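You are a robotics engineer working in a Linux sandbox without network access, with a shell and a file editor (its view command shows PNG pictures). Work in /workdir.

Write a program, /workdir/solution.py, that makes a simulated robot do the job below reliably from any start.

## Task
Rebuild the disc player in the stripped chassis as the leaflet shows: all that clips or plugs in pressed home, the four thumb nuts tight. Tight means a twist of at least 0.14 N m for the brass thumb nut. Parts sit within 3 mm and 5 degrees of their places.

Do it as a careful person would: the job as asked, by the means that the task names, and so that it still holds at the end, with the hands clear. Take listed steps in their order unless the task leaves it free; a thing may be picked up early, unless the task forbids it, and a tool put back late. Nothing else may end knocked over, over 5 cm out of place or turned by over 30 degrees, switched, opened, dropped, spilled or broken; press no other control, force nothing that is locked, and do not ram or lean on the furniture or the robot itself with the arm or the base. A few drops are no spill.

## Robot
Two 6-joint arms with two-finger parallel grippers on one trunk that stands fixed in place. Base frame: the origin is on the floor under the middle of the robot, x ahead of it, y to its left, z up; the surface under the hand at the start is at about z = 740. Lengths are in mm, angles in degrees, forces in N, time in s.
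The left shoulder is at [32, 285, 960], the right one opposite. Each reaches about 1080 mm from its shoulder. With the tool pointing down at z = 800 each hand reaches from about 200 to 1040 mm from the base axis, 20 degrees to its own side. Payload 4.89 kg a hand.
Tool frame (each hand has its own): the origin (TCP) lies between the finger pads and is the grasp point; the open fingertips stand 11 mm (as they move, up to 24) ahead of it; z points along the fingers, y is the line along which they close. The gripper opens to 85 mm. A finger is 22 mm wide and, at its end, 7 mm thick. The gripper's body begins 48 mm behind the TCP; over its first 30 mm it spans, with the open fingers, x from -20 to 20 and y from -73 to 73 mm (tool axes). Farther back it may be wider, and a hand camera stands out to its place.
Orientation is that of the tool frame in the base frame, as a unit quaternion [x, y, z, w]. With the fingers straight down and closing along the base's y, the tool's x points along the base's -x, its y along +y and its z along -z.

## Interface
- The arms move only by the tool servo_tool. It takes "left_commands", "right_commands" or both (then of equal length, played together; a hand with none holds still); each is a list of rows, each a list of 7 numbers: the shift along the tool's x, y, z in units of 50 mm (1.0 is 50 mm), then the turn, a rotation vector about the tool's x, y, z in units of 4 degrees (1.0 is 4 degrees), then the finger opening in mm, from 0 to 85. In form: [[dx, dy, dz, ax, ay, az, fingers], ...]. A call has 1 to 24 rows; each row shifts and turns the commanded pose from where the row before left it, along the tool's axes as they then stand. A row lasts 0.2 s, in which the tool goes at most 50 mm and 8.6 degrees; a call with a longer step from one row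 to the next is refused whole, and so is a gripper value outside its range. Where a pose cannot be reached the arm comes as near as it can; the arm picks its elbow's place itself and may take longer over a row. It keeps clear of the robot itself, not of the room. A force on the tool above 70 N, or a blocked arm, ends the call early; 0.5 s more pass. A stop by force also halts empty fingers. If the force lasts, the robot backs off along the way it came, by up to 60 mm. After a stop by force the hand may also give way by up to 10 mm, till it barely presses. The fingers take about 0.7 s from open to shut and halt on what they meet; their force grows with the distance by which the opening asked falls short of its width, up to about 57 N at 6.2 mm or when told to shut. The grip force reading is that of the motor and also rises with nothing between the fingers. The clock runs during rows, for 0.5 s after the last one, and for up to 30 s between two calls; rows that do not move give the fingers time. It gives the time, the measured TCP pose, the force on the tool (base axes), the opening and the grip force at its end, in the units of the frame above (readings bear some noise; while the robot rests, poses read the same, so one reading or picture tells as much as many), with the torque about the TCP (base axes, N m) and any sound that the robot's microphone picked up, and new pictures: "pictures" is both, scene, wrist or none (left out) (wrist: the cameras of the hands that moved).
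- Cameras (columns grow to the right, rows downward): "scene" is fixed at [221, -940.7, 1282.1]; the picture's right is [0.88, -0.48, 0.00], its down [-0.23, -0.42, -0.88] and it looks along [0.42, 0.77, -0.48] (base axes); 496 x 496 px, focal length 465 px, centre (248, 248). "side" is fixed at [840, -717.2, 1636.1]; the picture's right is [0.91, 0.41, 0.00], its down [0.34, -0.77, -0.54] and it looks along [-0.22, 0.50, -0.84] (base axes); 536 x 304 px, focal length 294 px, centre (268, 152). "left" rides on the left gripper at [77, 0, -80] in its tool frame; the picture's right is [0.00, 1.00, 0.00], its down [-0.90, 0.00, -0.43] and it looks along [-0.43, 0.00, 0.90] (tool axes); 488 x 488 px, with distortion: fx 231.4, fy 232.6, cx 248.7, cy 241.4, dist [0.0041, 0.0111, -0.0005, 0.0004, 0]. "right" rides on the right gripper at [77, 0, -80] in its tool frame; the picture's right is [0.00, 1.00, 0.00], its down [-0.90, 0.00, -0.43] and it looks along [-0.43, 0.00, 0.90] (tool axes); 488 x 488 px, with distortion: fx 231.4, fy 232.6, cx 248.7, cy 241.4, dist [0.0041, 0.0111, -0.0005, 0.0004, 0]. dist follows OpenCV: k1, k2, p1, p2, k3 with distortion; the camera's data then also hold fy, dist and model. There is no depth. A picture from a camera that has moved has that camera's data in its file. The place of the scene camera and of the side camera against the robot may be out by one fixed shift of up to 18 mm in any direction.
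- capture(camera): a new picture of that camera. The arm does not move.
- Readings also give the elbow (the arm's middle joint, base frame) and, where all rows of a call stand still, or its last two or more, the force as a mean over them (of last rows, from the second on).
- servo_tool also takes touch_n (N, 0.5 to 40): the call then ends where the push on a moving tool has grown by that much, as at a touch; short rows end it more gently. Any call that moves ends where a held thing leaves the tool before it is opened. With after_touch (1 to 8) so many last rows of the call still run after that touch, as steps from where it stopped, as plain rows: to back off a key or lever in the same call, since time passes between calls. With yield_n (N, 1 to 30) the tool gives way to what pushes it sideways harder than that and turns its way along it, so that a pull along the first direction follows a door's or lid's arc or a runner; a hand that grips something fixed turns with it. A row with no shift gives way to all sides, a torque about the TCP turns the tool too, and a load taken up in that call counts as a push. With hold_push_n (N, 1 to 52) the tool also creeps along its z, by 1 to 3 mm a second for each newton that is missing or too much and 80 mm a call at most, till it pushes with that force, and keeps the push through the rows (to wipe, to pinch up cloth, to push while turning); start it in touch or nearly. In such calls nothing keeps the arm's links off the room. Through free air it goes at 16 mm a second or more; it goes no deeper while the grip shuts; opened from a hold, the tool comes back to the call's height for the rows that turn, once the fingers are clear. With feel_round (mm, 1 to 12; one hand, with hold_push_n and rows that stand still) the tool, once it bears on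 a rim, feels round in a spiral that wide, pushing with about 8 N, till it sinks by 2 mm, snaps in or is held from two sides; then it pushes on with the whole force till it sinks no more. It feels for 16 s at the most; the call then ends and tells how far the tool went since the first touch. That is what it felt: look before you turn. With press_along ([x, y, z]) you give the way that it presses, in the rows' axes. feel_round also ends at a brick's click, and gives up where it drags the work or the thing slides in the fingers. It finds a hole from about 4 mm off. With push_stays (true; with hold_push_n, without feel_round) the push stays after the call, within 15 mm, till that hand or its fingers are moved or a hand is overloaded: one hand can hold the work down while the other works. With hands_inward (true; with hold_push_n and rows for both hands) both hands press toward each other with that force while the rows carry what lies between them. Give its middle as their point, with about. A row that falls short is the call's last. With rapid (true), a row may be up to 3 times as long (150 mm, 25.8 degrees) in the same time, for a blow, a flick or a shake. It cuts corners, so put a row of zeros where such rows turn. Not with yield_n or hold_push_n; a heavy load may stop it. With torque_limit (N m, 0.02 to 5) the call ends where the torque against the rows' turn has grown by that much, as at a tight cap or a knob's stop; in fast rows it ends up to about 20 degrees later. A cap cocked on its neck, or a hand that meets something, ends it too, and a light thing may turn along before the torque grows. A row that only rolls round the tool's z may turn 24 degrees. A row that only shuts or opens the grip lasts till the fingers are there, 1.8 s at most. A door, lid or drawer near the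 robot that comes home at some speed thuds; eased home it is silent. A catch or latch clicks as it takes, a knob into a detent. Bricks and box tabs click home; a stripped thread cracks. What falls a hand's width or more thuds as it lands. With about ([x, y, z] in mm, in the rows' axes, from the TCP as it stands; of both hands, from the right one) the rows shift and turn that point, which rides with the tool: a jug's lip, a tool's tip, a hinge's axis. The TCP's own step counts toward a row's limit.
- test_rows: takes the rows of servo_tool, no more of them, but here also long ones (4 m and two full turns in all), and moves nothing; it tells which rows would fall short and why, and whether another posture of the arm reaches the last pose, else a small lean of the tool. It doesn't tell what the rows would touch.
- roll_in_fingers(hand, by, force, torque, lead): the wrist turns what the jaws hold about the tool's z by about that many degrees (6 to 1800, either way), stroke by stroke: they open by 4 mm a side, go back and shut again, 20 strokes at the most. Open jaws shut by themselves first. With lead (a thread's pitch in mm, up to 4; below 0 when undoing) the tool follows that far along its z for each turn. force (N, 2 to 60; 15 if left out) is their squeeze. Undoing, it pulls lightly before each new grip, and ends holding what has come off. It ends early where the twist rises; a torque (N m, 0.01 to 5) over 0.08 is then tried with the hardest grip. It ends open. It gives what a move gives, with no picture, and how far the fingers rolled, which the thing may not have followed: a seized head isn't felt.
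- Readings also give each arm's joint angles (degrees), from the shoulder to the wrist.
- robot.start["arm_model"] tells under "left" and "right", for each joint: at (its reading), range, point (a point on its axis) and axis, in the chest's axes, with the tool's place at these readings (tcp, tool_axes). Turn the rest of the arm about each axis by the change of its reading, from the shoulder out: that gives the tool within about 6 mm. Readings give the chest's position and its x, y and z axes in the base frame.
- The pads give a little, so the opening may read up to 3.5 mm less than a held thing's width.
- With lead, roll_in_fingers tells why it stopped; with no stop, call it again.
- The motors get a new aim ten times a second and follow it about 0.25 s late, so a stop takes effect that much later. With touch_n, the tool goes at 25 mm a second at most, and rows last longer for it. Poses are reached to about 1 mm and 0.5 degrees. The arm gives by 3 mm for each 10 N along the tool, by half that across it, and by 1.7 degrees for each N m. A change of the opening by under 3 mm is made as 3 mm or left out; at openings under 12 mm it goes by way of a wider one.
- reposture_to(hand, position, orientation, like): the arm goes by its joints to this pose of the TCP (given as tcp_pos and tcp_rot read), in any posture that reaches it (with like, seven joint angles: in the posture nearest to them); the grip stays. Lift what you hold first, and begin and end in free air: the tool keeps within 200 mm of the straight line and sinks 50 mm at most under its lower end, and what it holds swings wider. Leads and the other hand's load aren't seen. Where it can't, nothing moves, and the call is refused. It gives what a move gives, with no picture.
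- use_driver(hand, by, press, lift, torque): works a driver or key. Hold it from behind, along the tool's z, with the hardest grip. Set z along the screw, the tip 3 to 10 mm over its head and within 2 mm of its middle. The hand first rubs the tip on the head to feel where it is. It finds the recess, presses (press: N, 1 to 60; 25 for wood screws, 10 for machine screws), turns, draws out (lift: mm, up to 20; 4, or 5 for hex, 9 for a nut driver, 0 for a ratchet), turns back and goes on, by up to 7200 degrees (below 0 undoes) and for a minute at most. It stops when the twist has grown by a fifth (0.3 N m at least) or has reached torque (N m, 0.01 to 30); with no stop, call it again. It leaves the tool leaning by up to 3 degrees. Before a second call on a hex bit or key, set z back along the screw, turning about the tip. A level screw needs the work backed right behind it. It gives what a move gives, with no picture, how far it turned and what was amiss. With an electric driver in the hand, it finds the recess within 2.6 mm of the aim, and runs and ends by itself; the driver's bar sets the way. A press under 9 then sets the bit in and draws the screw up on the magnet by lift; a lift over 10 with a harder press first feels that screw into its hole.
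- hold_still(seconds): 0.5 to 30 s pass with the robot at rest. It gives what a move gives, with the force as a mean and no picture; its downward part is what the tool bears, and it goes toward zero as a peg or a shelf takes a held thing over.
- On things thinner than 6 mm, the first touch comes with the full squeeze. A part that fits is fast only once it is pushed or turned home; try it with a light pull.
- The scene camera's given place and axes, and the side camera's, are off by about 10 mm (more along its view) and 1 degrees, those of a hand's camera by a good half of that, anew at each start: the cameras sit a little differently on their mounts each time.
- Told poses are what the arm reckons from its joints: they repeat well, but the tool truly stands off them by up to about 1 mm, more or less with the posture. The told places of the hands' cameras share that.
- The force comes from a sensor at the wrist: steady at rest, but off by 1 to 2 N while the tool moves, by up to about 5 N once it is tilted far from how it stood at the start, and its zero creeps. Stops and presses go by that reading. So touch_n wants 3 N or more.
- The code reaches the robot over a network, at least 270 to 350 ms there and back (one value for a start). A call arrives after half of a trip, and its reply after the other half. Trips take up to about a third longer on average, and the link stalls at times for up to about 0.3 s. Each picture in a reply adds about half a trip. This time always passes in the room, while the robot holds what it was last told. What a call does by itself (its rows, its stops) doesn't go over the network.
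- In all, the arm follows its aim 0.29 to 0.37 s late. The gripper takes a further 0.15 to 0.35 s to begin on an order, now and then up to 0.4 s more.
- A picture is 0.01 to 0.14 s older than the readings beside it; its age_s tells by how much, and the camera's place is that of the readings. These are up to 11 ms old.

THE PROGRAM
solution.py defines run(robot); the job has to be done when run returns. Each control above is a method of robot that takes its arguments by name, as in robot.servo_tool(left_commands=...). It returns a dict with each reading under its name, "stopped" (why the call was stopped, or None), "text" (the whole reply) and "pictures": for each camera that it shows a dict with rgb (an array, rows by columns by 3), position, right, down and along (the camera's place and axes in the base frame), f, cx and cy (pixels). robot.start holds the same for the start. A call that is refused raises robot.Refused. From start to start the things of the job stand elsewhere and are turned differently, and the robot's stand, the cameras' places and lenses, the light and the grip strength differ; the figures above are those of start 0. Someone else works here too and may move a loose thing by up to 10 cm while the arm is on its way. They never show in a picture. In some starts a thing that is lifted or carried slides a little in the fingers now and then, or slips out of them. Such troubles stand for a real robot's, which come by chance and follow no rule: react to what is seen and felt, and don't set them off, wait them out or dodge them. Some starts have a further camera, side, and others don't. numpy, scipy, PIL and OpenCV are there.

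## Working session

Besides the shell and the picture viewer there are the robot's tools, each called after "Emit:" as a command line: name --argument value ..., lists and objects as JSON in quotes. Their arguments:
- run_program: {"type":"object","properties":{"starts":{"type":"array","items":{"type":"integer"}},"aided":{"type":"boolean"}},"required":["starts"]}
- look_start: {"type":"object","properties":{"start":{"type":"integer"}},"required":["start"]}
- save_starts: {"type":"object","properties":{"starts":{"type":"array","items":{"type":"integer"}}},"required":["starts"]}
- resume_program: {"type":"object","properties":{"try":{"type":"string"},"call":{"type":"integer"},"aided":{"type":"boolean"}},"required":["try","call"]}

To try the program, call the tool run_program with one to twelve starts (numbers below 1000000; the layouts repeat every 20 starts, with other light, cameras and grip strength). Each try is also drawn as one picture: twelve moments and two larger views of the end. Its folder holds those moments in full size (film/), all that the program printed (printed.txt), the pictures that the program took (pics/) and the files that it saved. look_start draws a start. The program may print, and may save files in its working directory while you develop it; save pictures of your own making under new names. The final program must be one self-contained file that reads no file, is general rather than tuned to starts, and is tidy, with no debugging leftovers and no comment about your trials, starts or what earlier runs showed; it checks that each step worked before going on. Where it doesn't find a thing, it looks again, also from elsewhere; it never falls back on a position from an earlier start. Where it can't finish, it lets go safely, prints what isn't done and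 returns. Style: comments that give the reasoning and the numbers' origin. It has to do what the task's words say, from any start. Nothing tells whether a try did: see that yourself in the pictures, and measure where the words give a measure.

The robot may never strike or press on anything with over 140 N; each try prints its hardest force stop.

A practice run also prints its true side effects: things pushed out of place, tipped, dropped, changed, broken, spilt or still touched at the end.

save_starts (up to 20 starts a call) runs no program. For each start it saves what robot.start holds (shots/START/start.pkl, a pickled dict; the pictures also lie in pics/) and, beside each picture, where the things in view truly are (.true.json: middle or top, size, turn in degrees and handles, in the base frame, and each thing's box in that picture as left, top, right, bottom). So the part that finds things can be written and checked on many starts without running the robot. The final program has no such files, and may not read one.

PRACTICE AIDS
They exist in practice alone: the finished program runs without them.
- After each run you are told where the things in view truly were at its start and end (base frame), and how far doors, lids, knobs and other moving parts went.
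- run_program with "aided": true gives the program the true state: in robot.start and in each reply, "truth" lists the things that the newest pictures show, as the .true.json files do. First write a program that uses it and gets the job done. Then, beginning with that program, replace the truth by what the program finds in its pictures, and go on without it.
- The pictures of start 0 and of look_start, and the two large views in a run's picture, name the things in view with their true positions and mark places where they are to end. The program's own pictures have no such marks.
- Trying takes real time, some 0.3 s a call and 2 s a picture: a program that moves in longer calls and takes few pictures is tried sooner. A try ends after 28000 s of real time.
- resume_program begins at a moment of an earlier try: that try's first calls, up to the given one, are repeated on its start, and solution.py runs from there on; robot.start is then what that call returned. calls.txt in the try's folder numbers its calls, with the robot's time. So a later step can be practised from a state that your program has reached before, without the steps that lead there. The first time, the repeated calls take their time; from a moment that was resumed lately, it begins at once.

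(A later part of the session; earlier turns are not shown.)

```bash
cd /workdir; cat src/f_workplace.py src/g_looking.py src/h_handling.py
```

```text
# ---------------------------------------------------------------------------------------------
# The workplace as the program knows it, and ways through it
# ---------------------------------------------------------------------------------------------

CRUISE = 80  # height of the lowest point on long ways: the finished player is 65 mm high


@dataclass(eq=False)
class Part:
    kind: Kind
    place: object = None  # its pose; None while it has not been found
    home: bool = False


class Workplace:
    def __init__(self):
        # The frame is where the chassis stood at first; the chassis itself is loose and may shift.
        self.frame = self.chassis = shift(650, 0, BENCH + MAT_THICKNESS)  # until it has been seen
        self.leaflet = LEAFLET_PLACE
        self.parts = [Part(KINDS[step.name]) for step in STEPS]

    def fixtures(self):
        return ([(solid, self.frame) for solid in (GROUND, HOLDERS, FURNITURE)]
                + [(CHASSIS, self.chassis), (LEAFLET, self.frame @ self.leaflet)])

    def move_chassis(self, place):
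        for part in self.parts:
            if part.home:
                part.place = place @ inverse(self.chassis) @ part.place
        self.chassis = place

    def things(self, but=()):
        return self.fixtures() + [(part.kind.solid, part.place) for part in self.parts
                                  if part.place is not None and part not in but]

    def free_spot(self, side, but):
        """The point on one half of the mat that has the most room round it."""
        spots = apply(self.frame, [(x, side * y, 12) for x in range(-70, 161, 15) for y in range(240, 391, 15)])
        room = np.min([solid.distance(apply(inverse(place), spots)) for solid, place in self.things(but)[1:]], axis=0)
        return spots[np.argmax(np.minimum(room, 90) - np.abs(spots[:, 0] - 650) / 20)] - 12 * Z

    def gap(self, arm, tool, opening, things, load=None, limit=10):
        """The room left round the hand and its load (solid, pose in the tool), up to limit;
        -inf where the arm cannot go."""
        joints = arm.joints(tool)
        if joints is None:
            return -np.inf
        balls = arm.chain(joints)[1]
        for solid, place in self.fixtures():
            if (solid.distance(apply(inverse(place), balls[:, :3])) < balls[:, 3] + 8).any():
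                return -np.inf
        moving = [(hand(round(opening)), tool)] + ([(load[0], tool @ load[1])] if load else [])
        for one, other in itertools.product(moving, things):
            limit = clearance(one, other, limit)
            if limit < -2:
                break
        return limit

    def aloft(self, arm, tool, load, height):
        """The pose lifted till all of hand and load is this far over the mat."""
        moving = [(hand(40), tool)] + ([(load[0], tool @ load[1])] if load else [])
        lowest = min(apply(place, solid.creases(3)[0])[:, 2].min() for solid, place in moving)
        lifted = moved(tool, Z * max(0, self.frame[2, 3] + height - lowest))
        inward = unit((arm.root - tool[:3, 3]) * (1, 1, 0))
        for back in (0, 30, 60):  # far out, the arm has to draw in to get up
            if arm.joints(moved(lifted, inward * back)) is not None:
                return moved(lifted, inward * back)
        return lifted

    def route(self, arm, start, goal, opening, things, load=None):
        """Poses that lead from start to goal in free air, or None.

        The middle part runs evenly in the joints, which keeps it inside their ranges."""
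        near = apart(start, goal)[0] < 130
        for height, room in [(0, 12)] * int(near) + [(CRUISE, 2), (CRUISE + 70, 2)]:
            up, over = (self.aloft(arm, end, load, height) for end in (start, goal))
            ends = arm.joints(up), arm.joints(over)
            if ends[0] is None or ends[1] is None:
                continue
            count = int(max(apart(up, over)[0] / 42, np.abs(ends[1] - ends[0]).max() / 7.5)) + 1
            middle = [arm.chain(joints)[0] for joints in np.linspace(*ends, count + 1)[1:-1]]
            halves = [a @ twist(step_of(inverse(a) @ b) * share) for a, b in ((start, up), (over, goal))
                      for share in (0.3, 0.6, 1.0) if apart(a, b)[0] > 1]
            if all(self.gap(arm, each, opening, things, load, room) >= room for each in halves + middle):
                # The arm lags its aim by about 0.3 s; a second row at a corner keeps it square.
                return ([up, up] * int(apart(start, up)[0] > 1) + middle
                        + [over, over] * int(apart(over, goal)[0] > 1) + [goal])
        return None
# ---------------------------------------------------------------------------------------------
# Looking round: the chassis, the cameras' seats and the loose parts
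# ---------------------------------------------------------------------------------------------

# Where loose parts are looked for, in the player's frame: left of the chassis, right, behind.
AREAS = {1: ((-340, 130), (300, 530)), -1: ((-340, -530), (300, -130)), 0: ((90, -280), (240, 320))}


class Looking:
    def __init__(self, robot):
        self.robot, self.room = robot, Workplace()
        self.arms = {arm.sign: arm for arm in (Arm(robot, "left"), Arm(robot, "right"))}
        self.active = None

    def travel(self, arm, goal, jaw=None, load=None, but=(), look=False):
        """Takes an arm to a pose through free air. Only one arm at a time is over the bench."""
        if self.active not in (None, arm):
            self.park(self.active)
        self.active = arm
        opening = max(arm.opening, arm.jaw if jaw is None else jaw)
        way = self.room.route(arm, arm.aim, goal, min(opening, 85), self.room.things(but), load)
        if way is None:
            raise Trouble("no free way for the arm")
        if not arm.move(way, jaw, rest=1, look=look):
            raise Trouble("the arm was stopped on its way")

    def park(self, arm):
        self.active = None
        self.travel(arm, shift(400, arm.sign * 330, 1000) @ DOWN)
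        self.active = None

    def look_from(self, arm, camera, yaw=0, tilt=12, jaw=85):
        """A view with the camera at or near this point of the player's frame, or None.

        The camera looks 25 degrees toward the fingers, so a tool tilted by 12 degrees sees what
        lies under it best; where that is too far out, the tool leans the other way."""
        frame, things = self.room.frame, self.room.things()
        options = itertools.product((0, -12, -24, -36), (0, -30, -60, -90, 30), (0, -30, -60, -90))
        for lean, dx, dy in sorted(options, key=lambda each: np.hypot(*each[1:]) - 2 * each[0]):
            tool = frame @ turn(Z, yaw) @ turn(Y, tilt + lean) @ DOWN
            spot = apply(frame, np.add(camera, (dx, arm.sign * dy, 0)))
            tool = moved(tool, spot - (tool @ arm.eye.on_tool)[:3, 3])
            if self.room.gap(arm, tool, jaw, things) > 8 and self.room.route(arm, arm.aim, tool, 85, things):
                self.travel(arm, tool, jaw, look=True)
                return arm.view()
        return None

    def get_bearings(self, arm):
        """Finds the chassis and corrects the arm's camera by it. Returns the views taken."""
        views = [View(self.robot.start["pictures"][arm.side], arm.eye, self.robot.start[arm.side + "_opening"])]
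        for x, y in ((590, 60), (500, 0), (680, 0), (590, 200)):
            self.travel(arm, shift(x, arm.sign * y, 1040) @ DOWN, 85, look=True)
            views.append(arm.view())
            find_fingers(arm.eye, views[-2:])
            frame, worth = find_chassis(views[-1:])
            if worth > 0.24:  # a chassis scores over 0.3
                break
        else:
            raise Trouble("the chassis was not found")
        self.room.frame = self.room.chassis = frame
        for camera, yaw, tilt, jaw in (((-90, 20), 0, 0, 60), ((-20, 160), -75, 0, 25),
                                       ((0, -30), 75, 0, 85), ((-140, 120), 0, -12, 85)):
            views.append(self.look_from(arm, (camera[0], arm.sign * camera[1], 200), arm.sign * yaw, tilt, jaw))
        views = [view for view in views[1:] if view]
        self.room.frame = self.room.chassis = calibrate(arm.eye, views, frame)[0]
        find_cast(arm.eye, views, self.room.frame)
        return views

    def sweep(self, arm, height=220, offset=0):
        """Views that show each spot on an arm's side of the bench from two places or more."""
        stations = [(-240, 270), (-100, 270), (40, 270), (110, 120 + 40 * arm.sign), (180, 270),
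                    (180, 400), (40, 400), (-100, 400), (-240, 400)]
        views = [self.look_from(arm, (x + offset, arm.sign * (y - offset), height)) for x, y in stations]
        return [view for view in views if view]

    def find(self, parts, views, area):
        """Looks for these parts in an area of the player's frame, and notes those that show."""
        room = self.room
        relief = Relief(views, room.frame, area, [(CHASSIS, room.chassis), (LEAFLET, room.frame @ room.leaflet)])
        for kind in KINDS.values():
            wanted = [part for part in parts if part.kind is kind and part.place is None]
            things = [each for each in room.things() if each[0] not in (GROUND, FURNITURE)]
            for part, place in zip(wanted, search(kind, len(wanted), relief, views, things) if wanted else ()):
                part.place = place

    def look_round(self, parts, spot):
        """Looks for these parts within 130 mm of a point: a thing is moved by 100 mm at most."""
        x, y, _ = apply(inverse(self.room.frame), spot)
        arm = self.arms[1 if y > 0 else -1]
        views = [self.look_from(arm, (x + dx, y + dy, 200)) for dx, dy in ((-70, -60), (-70, 60), (50, 60), (50, -60))]
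        self.find(parts, [view for view in views if view], ((x - 130, y - 130), (x + 130, y + 130)))

    def survey(self):
        self.park(self.arms[-1])
        over, swept = [], {}
        for side, arm in self.arms.items():
            over += self.get_bearings(arm)
            swept[side] = self.sweep(arm)
        room = self.room
        swept[0] = over + [view for side in self.arms for view in swept[side]
                           if apply(inverse(room.frame), view.camera[:3, 3]) @ (1, -side / 2, 0) > -130]
        worth, leaflet = find_leaflet(swept[0], room.frame)
        if worth > 0.4:
            room.leaflet = inverse(room.frame) @ leaflet
        for side in (0, 1, -1):
            self.find([part for part in room.parts if part.kind.side == side], swept[side], AREAS[side])
        for side in (1, -1):
            if any(part.place is None for part in room.parts):
                self.find(room.parts, swept[side], AREAS[side])
# ---------------------------------------------------------------------------------------------
# Taking parts up and putting them down
# ---------------------------------------------------------------------------------------------

@dataclass(eq=False)
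class Goal:
    place: np.ndarray
    cost: float
    kind: str  # "seat", "holder" or "mat"


@dataclass(eq=False)
class Plan:
    cost: float
    part: Part
    arm: Arm
    grip: Grip
    start: np.ndarray  # the part's pose, as the twin or spin that the grip is meant for
    opening: float  # of the fingers as they come down
    goal: Goal


def back(tool, distance):
    return tool @ shift(0, 0, -distance)


class Handling(Looking):
    def strain(self, arm, tool):
        """A cost for the arm's posture: a turned wrist, a stretched elbow, a reach across."""
        joints = arm.joints(tool) if tool[2, 2] < -0.3 else None
        if joints is None or arm.joints(back(tool, 45)) is None:
            return np.inf
        across_middle = -arm.sign * apply(inverse(self.room.frame), tool[:3, 3])[1]
        return ((joints[5] / 130) ** 2 + (max(0, 45 - joints[2]) / 25) ** 2
                + max(0, across_middle - 60) / 60 + (angle(tool[:3, 2], -Z) / 50) ** 2)

    def room_to_open(self, arm, tool, width, things, slacks):
        """The best opening for fingers that come to or leave this pose, and a cost for how
        tight it is there; each slack is a gap between a pad and the part."""
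        ground = [each for each in things if each[0] is GROUND]
        others = [each for each in things if each[0] is not GROUND]
        best = np.inf, None

        def clears_ground(opening):  # the tips may brush it, but must miss the mat's edge
            return self.room.gap(arm, moved(tool, 1.7 * Z), opening, ground, limit=1) >= 1

        if not clears_ground(width):
            return best
        for slack in slacks:
            opening, gap = min(width + 2 * slack, 85), 4
            for distance in (0, 12, 30):
                gap = self.room.gap(arm, back(tool, distance), opening, others, limit=gap) if gap > 0 else gap
            if gap > 0 and clears_ground(opening):
                best = min(best, (2 / (gap + 0.5) + 2 / slack - 0.7, opening))
            if gap >= 4:
                break
        return best

    def plan(self, part, goals, shunned=()):
        """The cheapest way to take a part up and let it go at one of the goals, or None.
        Tool poses like the shunned ones have failed before, and cost more."""
        kind, things, best = part.kind, self.room.things(but=[part]), None
        starts = kind.spun(part.place, 15) if kind.spin is not None else [part.place]
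        ways = []
        for arm, grip in itertools.product(self.arms.values(), kind.grips):
            takes = [(self.strain(arm, start @ grip.tool), start) for start in starts]
            takes = [(cost + grip.cost + sum(2 * (apart(start @ grip.tool, each)[1] < 20) for each in shunned), start)
                     for cost, start in takes if cost < np.inf]
            ends = sorted(((goal.cost + self.strain(arm, goal.place @ grip.tool), goal) for goal in goals
                           if takes and (grip.seats or goal.kind == "mat")), key=first)
            ways += [(cost + ends[0][0], cost, arm, grip, start, ends) for cost, start in takes if ends]
        leaving = {}
        for bound, cost, arm, grip, start, ends in sorted(ways, key=first):
            if bound >= (best.cost if best else np.inf):
                break
            tight, opening = self.room_to_open(arm, start @ grip.tool, grip.width, things, (6, 4, 2.5))
            for end, goal in ends:
                if cost + tight + end >= (best.cost if best else np.inf):
                    break
                if (arm, grip, goal) not in leaving:
                    tool = moved(goal.place @ grip.tool, grip.short * Z)
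                    leaving[arm, grip, goal] = self.room_to_open(arm, tool, grip.width, things, (2,))[0]
                total = cost + tight + end + leaving[arm, grip, goal]
                if total < (best.cost if best else np.inf):
                    best = Plan(total, part, arm, grip, start, opening, goal)
        return best

    def resting_places(self, part):
        """Goals for a part that cannot go from where it lies to its seat: upright, which for
        the tuner is in its holder, or failing that any way up on a free piece of the mat."""
        kind, goals = part.kind, []
        if kind.solid is TUNER:
            goals += [Goal(self.room.frame @ TUNER_HOLDER @ each, 0, "holder") for each in (LEVEL, HALF_TURN)]
        for side, (k, (rest, _)) in itertools.product(self.arms, enumerate(kind.rests)):
            if k or kind.solid not in (TUNER, DISPLAY):  # these two cannot stand by themselves
                lying = rest @ pose(-kind.solid.centre)
                lying = moved(lying, -Z * apply(lying, kind.solid.creases(3)[0])[:, 2].min())
                spot = pose(self.room.free_spot(side, but=[part]))
                goals += [Goal(spot @ turn(Z, yaw) @ each, 6 if k else 0, "mat") for yaw in range(0, 360, 30)
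                          for each in (kind.spun(lying, 90) if k else [lying])]
        return goals

    def close_look(self, plan):
        """Fits the part to two close views, taken with the hand turned as for the grip: the
        arm's own errors are then the same in the pictures as in the grip."""
        arm, part, tool = plan.arm, plan.part, plan.start @ plan.grip.tool
        kind, things, views = part.kind, self.room.things(), []
        for options in ([(-60, 0, -55), (0, 55, -50), (0, -55, -50), (-30, 0, -70), (0, 0, -80)],
                        [(0, 0, -30), (0, 0, -40)]):
            for offset in options:
                spot = tool @ shift(*offset)
                if self.room.gap(arm, spot, 85, things) > 5 and self.room.route(arm, arm.aim, spot, 85, things):
                    self.travel(arm, spot, 85, look=True)
                    views.append(arm.view())
                    break
        if not views:
            raise Trouble("no place to look from")
        others, lean = self.room.things(but=[part])[1:], min(4, 150 / kind.solid.extent)
        place = part.place
        for reach in (12, 5):
            freedom = leeway(upright_at(kind.solid, place), (1.5, 1.5, 1), [lean] * 3)
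            place, worth = fit(kind.solid, place, views, freedom, others, reach)
        if worth + 0.3 * likeness(kind.solid, place, views, others) < 0.3:
            raise Lost("it is not where it was")
        part.place = kind.settled(place)
        plan.start = kind.nearest(part.place, plan.start)

    def take(self, plan):
        """Comes down on the part, shuts the fingers and lifts it. Returns its pose in the tool."""
        arm, grip = plan.arm, plan.grip
        tool = plan.start @ grip.tool
        arm.move([back(tool, 25)], plan.opening, rest=2)
        if not arm.move([tool], stride=5, touch_n=6) and apart(arm.tool, tool)[0] > 2.5:
            arm.move([back(tool, 30)])
            raise Lost("the fingers met something")
        arm.settle(tool, (1.2, 1.2, 0.7))
        hold = inverse(arm.tool) @ plan.start
        arm.move([], 0, rest=3)
        # The pads give by up to 3.5 mm, and a damper by 3 mm more.
        if not -6.5 < arm.opening - grip.width < 1.5:
            arm.move([], plan.opening, rest=1)
            arm.move([back(tool, 30)])
            raise Lost("the fingers did not close on it")
        # The pads draw the part to the middle between them.
        hold = shift(0, -(hold @ grip.tool)[1, 3], 0) @ hold
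        arm.move([moved(arm.aim, 20 * Z)], stride=8)
        return hold

    def see_held(self, arm, kind, hold, view):
        """The held part's pose in the tool, corrected by a picture."""
        freedom = leeway(inverse(hold) @ shift(0, 0, fingertip(arm.opening) - 5), (0.5, 0.2, 0.3), (0.2, 1, 0.7))
        place, worth = fit(kind.solid, view.tool @ hold, [view], freedom, (), 8)
        return inverse(view.tool) @ place, worth

    def bring_over(self, plan, hold, height):
        """Carries the part to a height over its goal. Returns a view from there."""
        self.travel(plan.arm, moved(plan.goal.place, height * Z) @ inverse(hold),
                    load=(plan.part.kind.solid, hold), but=[plan.part], look=True)
        return plan.arm.view()

    def put_down(self, plan, hold):
        arm = plan.arm
        self.bring_over(plan, hold, plan.grip.short + 15)
        arm.lower(20, 4)
        plan.part.place = plan.goal.place
        self.let_go(plan)

    def let_go(self, plan):
        plan.arm.move([], plan.grip.width + 4.5, rest=2)
        plan.arm.move([back(plan.arm.aim, 30)], stride=10, look=True)
```

```bash
cd /workdir; cat src/i_fitting.py src/j_job.py dev/harness.py dev/x_1.py dev/x_2.py dev/t_plan.py dev/all.py dev/fits.py
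```

```text
# ---------------------------------------------------------------------------------------------
# Putting parts in
# ---------------------------------------------------------------------------------------------

class Fitting(Handling):
    def carrier(self, step):
        return next((part for part in self.room.parts if part.kind.name == step.carrier), None)

    def seat(self, step):
        carrier = self.carrier(step)
        return (carrier.place if carrier else self.room.chassis) @ pose(step.seat)

    def see_seat(self, step, view, others):
        """Corrects the poses of the chassis and of the part's carrier by a view from over the seat."""
        room, carrier = self.room, self.carrier(step)
        things = [each for each in others if each[0] not in (GROUND, CHASSIS)]
        for shifts, turns, reach in (((1, 1, 0.3), 0.2, 8), ((5, 5, 0.3), 1, 24)):
            place, worth = fit(CHASSIS, room.chassis, [view], leeway(LEVEL, shifts, (0.02, 0.02, turns)), things, reach)
            if worth > 0.3:
                break
        else:
            raise Trouble("the chassis is not where it was")
        room.move_chassis(place)
        if carrier:
            carrier.place, _ = fit(carrier.kind.solid, carrier.place, [view], leeway(LEVEL, (0.5, 0.5, 0.3), (0.02, 0.02, 0.15)),
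                                   [each for each in others[1:] if each[0] is not carrier.kind.solid], 6)

    def line_up(self, step, plan, hold):
        """Brings a held part just over its seat or holder. Returns the tool's pose with the part in it."""
        arm, kind, goal = plan.arm, plan.part.kind, plan.goal.place
        view = self.bring_over(plan, hold, kind.entry + 6)
        hold, worth = self.see_held(arm, kind, hold, view)
        if plan.goal.kind == "seat":
            turned = inverse(self.seat(step)) @ goal
            self.see_seat(step, view, self.room.things(but=[plan.part]) + [(kind.solid, view.tool @ hold)])
            goal = self.seat(step) @ turned
        seated = kind.nearest(goal, arm.tool @ hold) @ inverse(hold)
        over = moved(seated, Z * (kind.entry + 2.5))
        arm.move([over])
        arm.settle(over, (0.4, 0.4, 1.5))
        return seated

    def sink(self, arm, seated, rest):
        """Lowers a held part till it is no more than rest over its seat, feeling for the way in."""
        def height():
            return arm.tool[2, 3] - seated[2, 3]

        for _ in range(3):
            arm.lower(height() + 4)
            if height() < rest + 2:
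                return
            arm.push(10, feel_round=3)
            if height() < rest + 2:
                return
        raise Trouble("it does not go in")

    def press(self, arm, forces, lowest):
        """Raises the push step by step until a clip snaps: the jolt that follows is about twice
        the push. Gives up where the tool sinks below lowest, as when the fingers slide."""
        snaps = arm.snaps
        for force in forces:
            arm.push(force)
            if arm.snaps > snaps or arm.tool[2, 3] < lowest or arm.reply["stopped"]:
                break

    def press_top(self, arm, part, forces):
        """Presses on a part with the tips of the shut fingers."""
        things = self.room.things(but=[part])
        tools = [part.place @ grip.tool for grip in grips(*part.kind.top, 0)]
        tool = min(tools, key=lambda each: self.strain(arm, each) + apart(each, arm.aim)[1] / 90
                   - self.room.gap(arm, each, 0, things, limit=2))
        over = moved(tool, Z * (part.kind.catch + 6))
        self.travel(arm, moved(over, 10 * Z), 0)
        arm.move([over], rest=1)
        arm.settle(over, (0.8, 0.8, 2))
        arm.lower(part.kind.catch + 9)
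        self.press(arm, forces, tool[2, 3] - 2)
        height = arm.tool[2, 3] - tool[2, 3]
        arm.move([moved(arm.aim, 25 * Z)])
        return height
# ---------------------------------------------------------------------------------------------
# The job
# ---------------------------------------------------------------------------------------------

class Job(Fitting):
    def choose(self, step, shunned):
        """The best next move for a step: a part of its kind to the seat, or else to a place
        from which it can get there."""
        kind = KINDS[step.name]
        loose = [part for part in self.room.parts if part.kind is kind and not part.home and part.place is not None]
        seats = [Goal(place, 0, "seat") for place in kind.spun(self.seat(step), 30)
                 if kind.solid is not FUSE or place[2, 2] > 0.99]
        for goals in (lambda part: seats, self.resting_places):
            plans = [plan for plan in (self.plan(part, goals(part), shunned) for part in loose) if plan]
            if plans:
                return min(plans, key=lambda plan: plan.cost)
        return None
# development only: logs calls and fits, saves checkpoints
exec(open('/workdir/dev/all.py').read())
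import re,traceback,copy
VERBOSE=[0];LOG=open('log.txt','w');T0=time.time();NAMES={id(v):k for k,v in list(globals().items()) if isinstance(v,Solid)}
def log(*a): print(*a,file=LOG,flush=True)
def r1(x,n=1): return str(np.round(np.asarray(x,float),n).tolist()).replace(' ','')
class Proxy:
    def __init__(s,robot,n=0): s.r=robot;s.n=n;s.start=robot.start;s.Refused=robot.Refused;s.job=None;s.truth={};s.jaw=0
    def __getattr__(s,name):
        f=getattr(s.r,name)
        def g(**k):
            s.n+=1
            try: r=f(**k)
            except Exception as e: log(s.n,name,'REFUSED',e);raise
            for t in r.get('truth') or []: s.truth[t['name']]=t
            h=k.get('hand') or ('left' if 'left_commands' in k else 'right' if 'right_commands' in k else None)
            if h and (VERBOSE[0] or r['stopped'] or 'heard' in r['text'] or len(k)>2 or name!='servo_tool' or 'reach' in r['text'] or abs(k[h+'_commands'][-1][6]-s.jaw)>1):
                s.jaw=k[h+'_commands'][-1][6] if name=='servo_tool' else -9
                rows=k.get(h+'_commands');o={a:b for a,b in k.items() if a not in(h+'_commands','pictures','hand','press_along')}
                txt=' | '.join(l for l in r['text'].split('\n') if not re.match(r'(t|left[_ ][\w \']*|right[_ ][\w \']*|chest \w+|picture.*|truth|stops so far):',l) and l.strip())
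                F=s.job.room.frame if s.job else np.eye(4)
                log(f"  {s.n} t{r['t']:.0f} {h[0]}",name if not rows else f'{len(rows)}r j{rows[-1][6]:.0f}',o or '','@',r1(apply(inverse(F),r[h+'_tcp_pos'])),'F',r1(r[h+'_contact_force']),'M',r1(r[h+'_moment'],2),'o',r[h+'_opening'],r[h+'_finger_force'],re.sub(r'stopped in row (\d+) \(\w+ hand\):',r'r\1',txt)[:500].replace('the force on the tool changed by as much as was asked; the commanded pose now lies on the row\'s line, as far along as the tool got','TOUCH'))
            return r
        return g
_fit=fit;SHOW=[0];NPIC=[0]
def fit(solid,place,views,freedom,things=(),reach=12):
    p,w=_fit(solid,place,views,freedom,things,reach)
    if SHOW[0]:
        NPIC[0]+=1;c=pose(solid.centre)
        log(f'    fit#{NPIC[0]}',NAMES.get(id(solid)),len(views),'v d',r1(apply(p,solid.centre)-apply(place,solid.centre),2),r1(step_of(p@inverse(place))[3:]),f'w {w:.2f}')
        pickle.dump((NAMES.get(id(solid)),place,p,freedom,[(NAMES.get(id(a)),b) for a,b in things],[dict(vars(v),smooth=None,eye=vars(v.eye).copy(),rgb=cv2.imencode('.png',v.rgb)[1]) for v in views]),open(f'fit{NPIC[0]}.pkl','wb'))
    return p,w
def quiet(f):
    def g(*a,**k):
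        old=SHOW[0];SHOW[0]=0
        try: return f(*a,**k)
        finally: SHOW[0]=old
    return g
search=quiet(search);find_chassis=quiet(find_chassis);find_leaflet=quiet(find_leaflet)
def save(job,tag):
    n=job.robot.n
    st=dict(n=n,frame=job.room.frame,chassis=job.room.chassis,leaflet=job.room.leaflet,parts=[(p.place,p.home) for p in job.room.parts],active=job.active and job.active.sign,
      arms={s:dict(eye=vars(a.eye).copy(),aim=a.aim,jaw=a.jaw,root=a.root,limits=a.limits) for s,a in job.arms.items()},model=job.robot.start['arm_model'],extra={k:v for k,v in vars(job).items() if k not in('robot','room','arms','active')} and None)
    pickle.dump(st,open(f'ck{n}.pkl','wb'));log('CHECKPOINT',n,tag,f'real {time.time()-T0:.0f} cpu {time.process_time():.0f}')
def load(cls,robot,path):
    st=pickle.load(open(path,'rb'));px=Proxy(robot,st['n']);px.start=dict(robot.start);px.start['arm_model']=st['model']
    fake=dict(position=[0,0,0],right=[1,0,0],down=[0,1,0],along=[0,0,1]);px.start['pictures']=dict(left=fake,right=fake)
    job=cls(px);px.job=job;job.room.frame=st['frame'];job.room.chassis=st.get('chassis',st['frame']);job.room.leaflet=st['leaflet'];job.active=job.arms.get(st['active'])
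    for p,(a,b) in zip(job.room.parts,st['parts']): p.place,p.home=a,b
    for s,a in job.arms.items():
        d=st['arms'][s];vars(a.eye).update(d['eye']);a.aim=d['aim'] if apart(d['aim'],a.tool)[0]<3 else a.tool;a.jaw=d['jaw']
    return job
def parts(job):
    for p in job.room.parts: log('   ',p.kind.name,p.place is not None and (r1(apply(inverse(job.room.frame)@p.place,p.kind.solid.centre)),'tilt',round(angle(p.place[:3,2],Z))),p.home)
def traced(cls,name,check=False):
    f=getattr(cls,name)
    def g(self,*a,**k):
        if check: save(self,name+' '+' '.join(str(getattr(getattr(x,'kind',x),'name',x))[:40] for x in a[:1]))
        else: log('>',name,*[getattr(getattr(x,'kind',x),'name','') for x in a])
        try: return f(self,*a,**k)
        except Trouble as e:
            if not hasattr(e,'told'): log('! TROUBLE',name,e);e.told=1
            raise
    setattr(cls,name,g)
exec(open('/workdir/dev/harness.py').read())
def rel(arm,tool,t=''): log('     off seat',t,r1(arm.tool[:3,3]-tool[:3,3]),r1(step_of(arm.tool@inverse(tool))[3:]))
def upto_hover(job,k):
    step=STEPS[k];K=KINDS[step.name]
    for _ in range(4):
        t=time.time();loose=[p for p in job.room.parts if p.kind is K and not p.home and p.place is not None]
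        goals=[Goal(g,0,'seat') for g in K.spun(job.seat(step),30)]
        plans=[p for p in (job.plan(p,goals) for p in loose) if p] or [p for p in (job.plan(p,job.resting_places(p)) for p in loose) if p]
        plan=min(plans,key=lambda p:p.cost);arm=plan.arm
        log('plan',K.name,round(plan.cost,2),arm.side,plan.opening,'grip',K.grips.index(plan.grip),plan.goal.kind,'t',round(time.time()-t,1))
        job.close_look(plan);hold=job.take(plan)
        if plan.goal.kind=='mat': job.put_down(plan,hold);continue
        seated=job.line_up(step,plan,hold);rel(arm,seated)
        if plan.goal.kind=='seat': return plan.part,plan,arm,seated
        job.sink(arm,seated,0);rel(arm,seated);job.let_go(plan);plan.part.place=plan.goal.place
def simple(job,k,push=(12,)):
    save(job,k);part,plan,arm,seated=upto_hover(job,k);K=part.kind;n=arm.snaps
    job.sink(arm,seated,max(K.catch,plan.grip.short));rel(arm,seated,'sunk')
    job.press(arm,push,seated[2,3]-1.5);rel(arm,seated,'pushed')
    job.let_go(plan);part.place=job.seat(STEPS[k]);part.home=True
    fit(K.solid,part.place,[arm.view()],leeway(LEVEL,(1,1,2),(1,1,1)),job.room.things(but=[part])[1:])
    if K.catch and arm.snaps==n:
        log('top',job.press_top(arm,part,range(8,53,4) if k==3 else range(28,53,4)))
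    return part
exec(open('/workdir/dev/x_1.py').read())
def run(robot):
    job=load(Fitting,robot,'/workdir/runs/017_start11/ck193.pkl');SHOW[0]=1
    P=job.room.parts;spot=P[9].place[:3,3];P[9].place=None;job.look_round([P[9]],spot);parts(job)
    for k in(8,9): simple(job,k,(8,))
    simple(job,10,(10,20))
    save(job,'end')
exec(open('/workdir/dev/rec.py').read())
class Fake: pass
def job_of(n):
    D=pickle.load(open(f'/workdir/data/s{n}.pkl','rb'));c=pickle.load(open(f'/workdir/data/cal{n}.pkl','rb'));r=Fake();r.start=dict(D['start']);r.start['text']=''
    fake=dict(position=[0,0,0],right=[1,0,0],down=[0,1,0],along=[0,0,1]);r.start['pictures']=dict(left=fake,right=fake)
    job=Job(r);R=job.room;R.frame=R.chassis=c['frame']
    for name,s,p in pickle.load(open(f'/workdir/data/det{n}.pkl','rb')):
        next(q for q in R.parts if q.kind.name==name and q.place is None).place=KINDS[name].settled(p)
    R.parts[17].place=R.frame@shift(157,40,0)
    return job
def dry(job,plan):
    R=job.room;arm=plan.arm;K=plan.part.kind;tool=plan.start@plan.grip.tool;hold=inverse(plan.grip.tool);msg=''
    park=shift(400,arm.sign*330,1000)@DOWN;things=R.things();at=park;n=0
    for options in ([(-60, 0, -55), (0, 55, -50), (0, -55, -50), (-30, 0, -70), (0, 0, -80)],[(0, 0, -30), (0, 0, -40)]):
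        for o in options:
            spot=tool@shift(*o)
            if R.gap(arm,spot,85,things)>5 and R.route(arm,at,spot,85,things): at=spot;n+=1;break
    if n<2: msg+=f'!look{n}'
    over=moved(plan.goal.place,Z*(K.entry+6 if plan.goal.kind!='mat' else plan.grip.short+15))@plan.grip.tool
    if not R.route(arm,moved(tool,20*Z),over,plan.grip.width,R.things([plan.part]),(K.solid,hold)): msg+='!carry'
    plan.part.place=plan.goal.place
    if not R.route(arm,back(moved(plan.goal.place@plan.grip.tool,plan.grip.short*Z),30),park,plan.grip.width+5,R.things()): msg+='!leave'
    return msg
def why(job,part,goals):
    from collections import Counter
    R=job.room;K=part.kind;things=R.things([part]);names={id(v):k for k,v in globals().items() if isinstance(v,Solid)}
    def blk(arm,tool,w,sl):
        if tool[2,2]>=-.3: return None
        if arm.joints(tool) is None or arm.joints(back(tool,45)) is None: return 'reach'
        if R.gap(arm,tool,w,[])<0: return 'arm'
        g=[(min(R.gap(arm,t,o,[th],limit=4) for t,o in ([(moved(tool,1.7*Z),w),(moved(tool,1.7*Z),min(85,w+2*sl))] if th[0] is GROUND else [(back(tool,d),min(85,w+2*sl)) for d in(0,12,30)]))-(th[0] is GROUND),names[id(th[0])]) for th in things];m=min(g)
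        return 'ok' if m[0]>=0 else f'{m[1]}{m[0]:.0f}'
    for k,g in enumerate(K.grips):
        if k%2: continue
        a=Counter(blk(arm,s@gg.tool,g.width,2.5) for arm in [job.arms[1 if (inverse(R.frame)@part.place)[1,3]>0 else -1]] for gg in K.grips[k:k+2] for s in (K.spun(part.place,15) if K.spin is not None else [part.place]));a.pop(None,0)
        b=Counter(blk(arm,moved(o.place@gg.tool,g.short*Z),g.width,2) for arm in [job.arms[1 if (inverse(R.frame)@part.place)[1,3]>0 else -1]] for gg in K.grips[k:k+2] for o in goals if g.seats or o.kind=='mat');b.pop(None,0)
        if a: print('    grip',k//2,dict(a.most_common(5)),'ok' in a,'->',dict(b.most_common(4)))
if __name__=='__main__':
  for n in map(int,sys.argv[1:]):
    job=job_of(n);line='';t0=time.time()
    for step in STEPS:
        chain=[]
        for _ in range(4):
            plan=job.choose(step,())
            if not plan:
                p=next(p for p in job.room.parts if p.kind.name==step.name and not p.home);L=inverse(job.room.frame)@p.place
                if os.environ.get('W'): print('  ',step.name);why(job,p,[Goal(g,0,'seat') for g in p.kind.spun(job.seat(step),30)]+job.resting_places(p))
                chain.append(f'NONE{apply(L,p.kind.solid.centre).round().astype(int).tolist()}z{L[:3,2].round(1).tolist()}'.replace(' ',''));p.place=job.seat(step);p.home=True;break
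            chain.append(f'{plan.arm.side[0]}{plan.part.kind.grips.index(plan.grip)//2}{plan.goal.kind[0]}{plan.cost:.1f}'+dry(job,plan))
            if plan.goal.kind=='seat': plan.part.home=True;break
        if len(chain)>1 or not plan or plan.cost>3 or '!' in chain[0]: line+=f' {step.name.split()[-1][:4] if "board" not in step.name else step.name[:4]}:'+'>'.join(chain)
    print(n-20,f'{time.time()-t0:.0f}s',line,flush=True)
import glob as _g, pickle, time, os, sys
for _f in sorted(_g.glob('/workdir/src/*.py')): exec(compile(open(_f).read(),_f,'exec'),globals())
np.set_printoptions(precision=2,suppress=True,linewidth=170)
# python dev/fits.py RUN_DIR n n n ... : overlays of logged fits
exec(open('/workdir/dev/rec.py').read())
d='/workdir/runs/'+sys.argv[1];ims=[];size=int(os.environ.get('S',440))
for n in sys.argv[2:]:
    name,p0,p,fr,things,vs=pickle.load(open(f'{d}/fit{n}.pkl','rb'))
    for s in vs:
        v=View.__new__(View);vars(v).update(s);e=Eye(None);vars(e).update(s['eye']);v.eye=e;v.rgb=cv2.imdecode(s['rgb'],1);v.smooth=v.rgb.astype(np.uint16)*256
        ims.append(label(overlay(v,[(globals()[name],p,[(globals()[a],b) for a,b in things if a])],crop=int(os.environ.get('C',20)),size=size),f'{n} {name}'))
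pack(ims)
```

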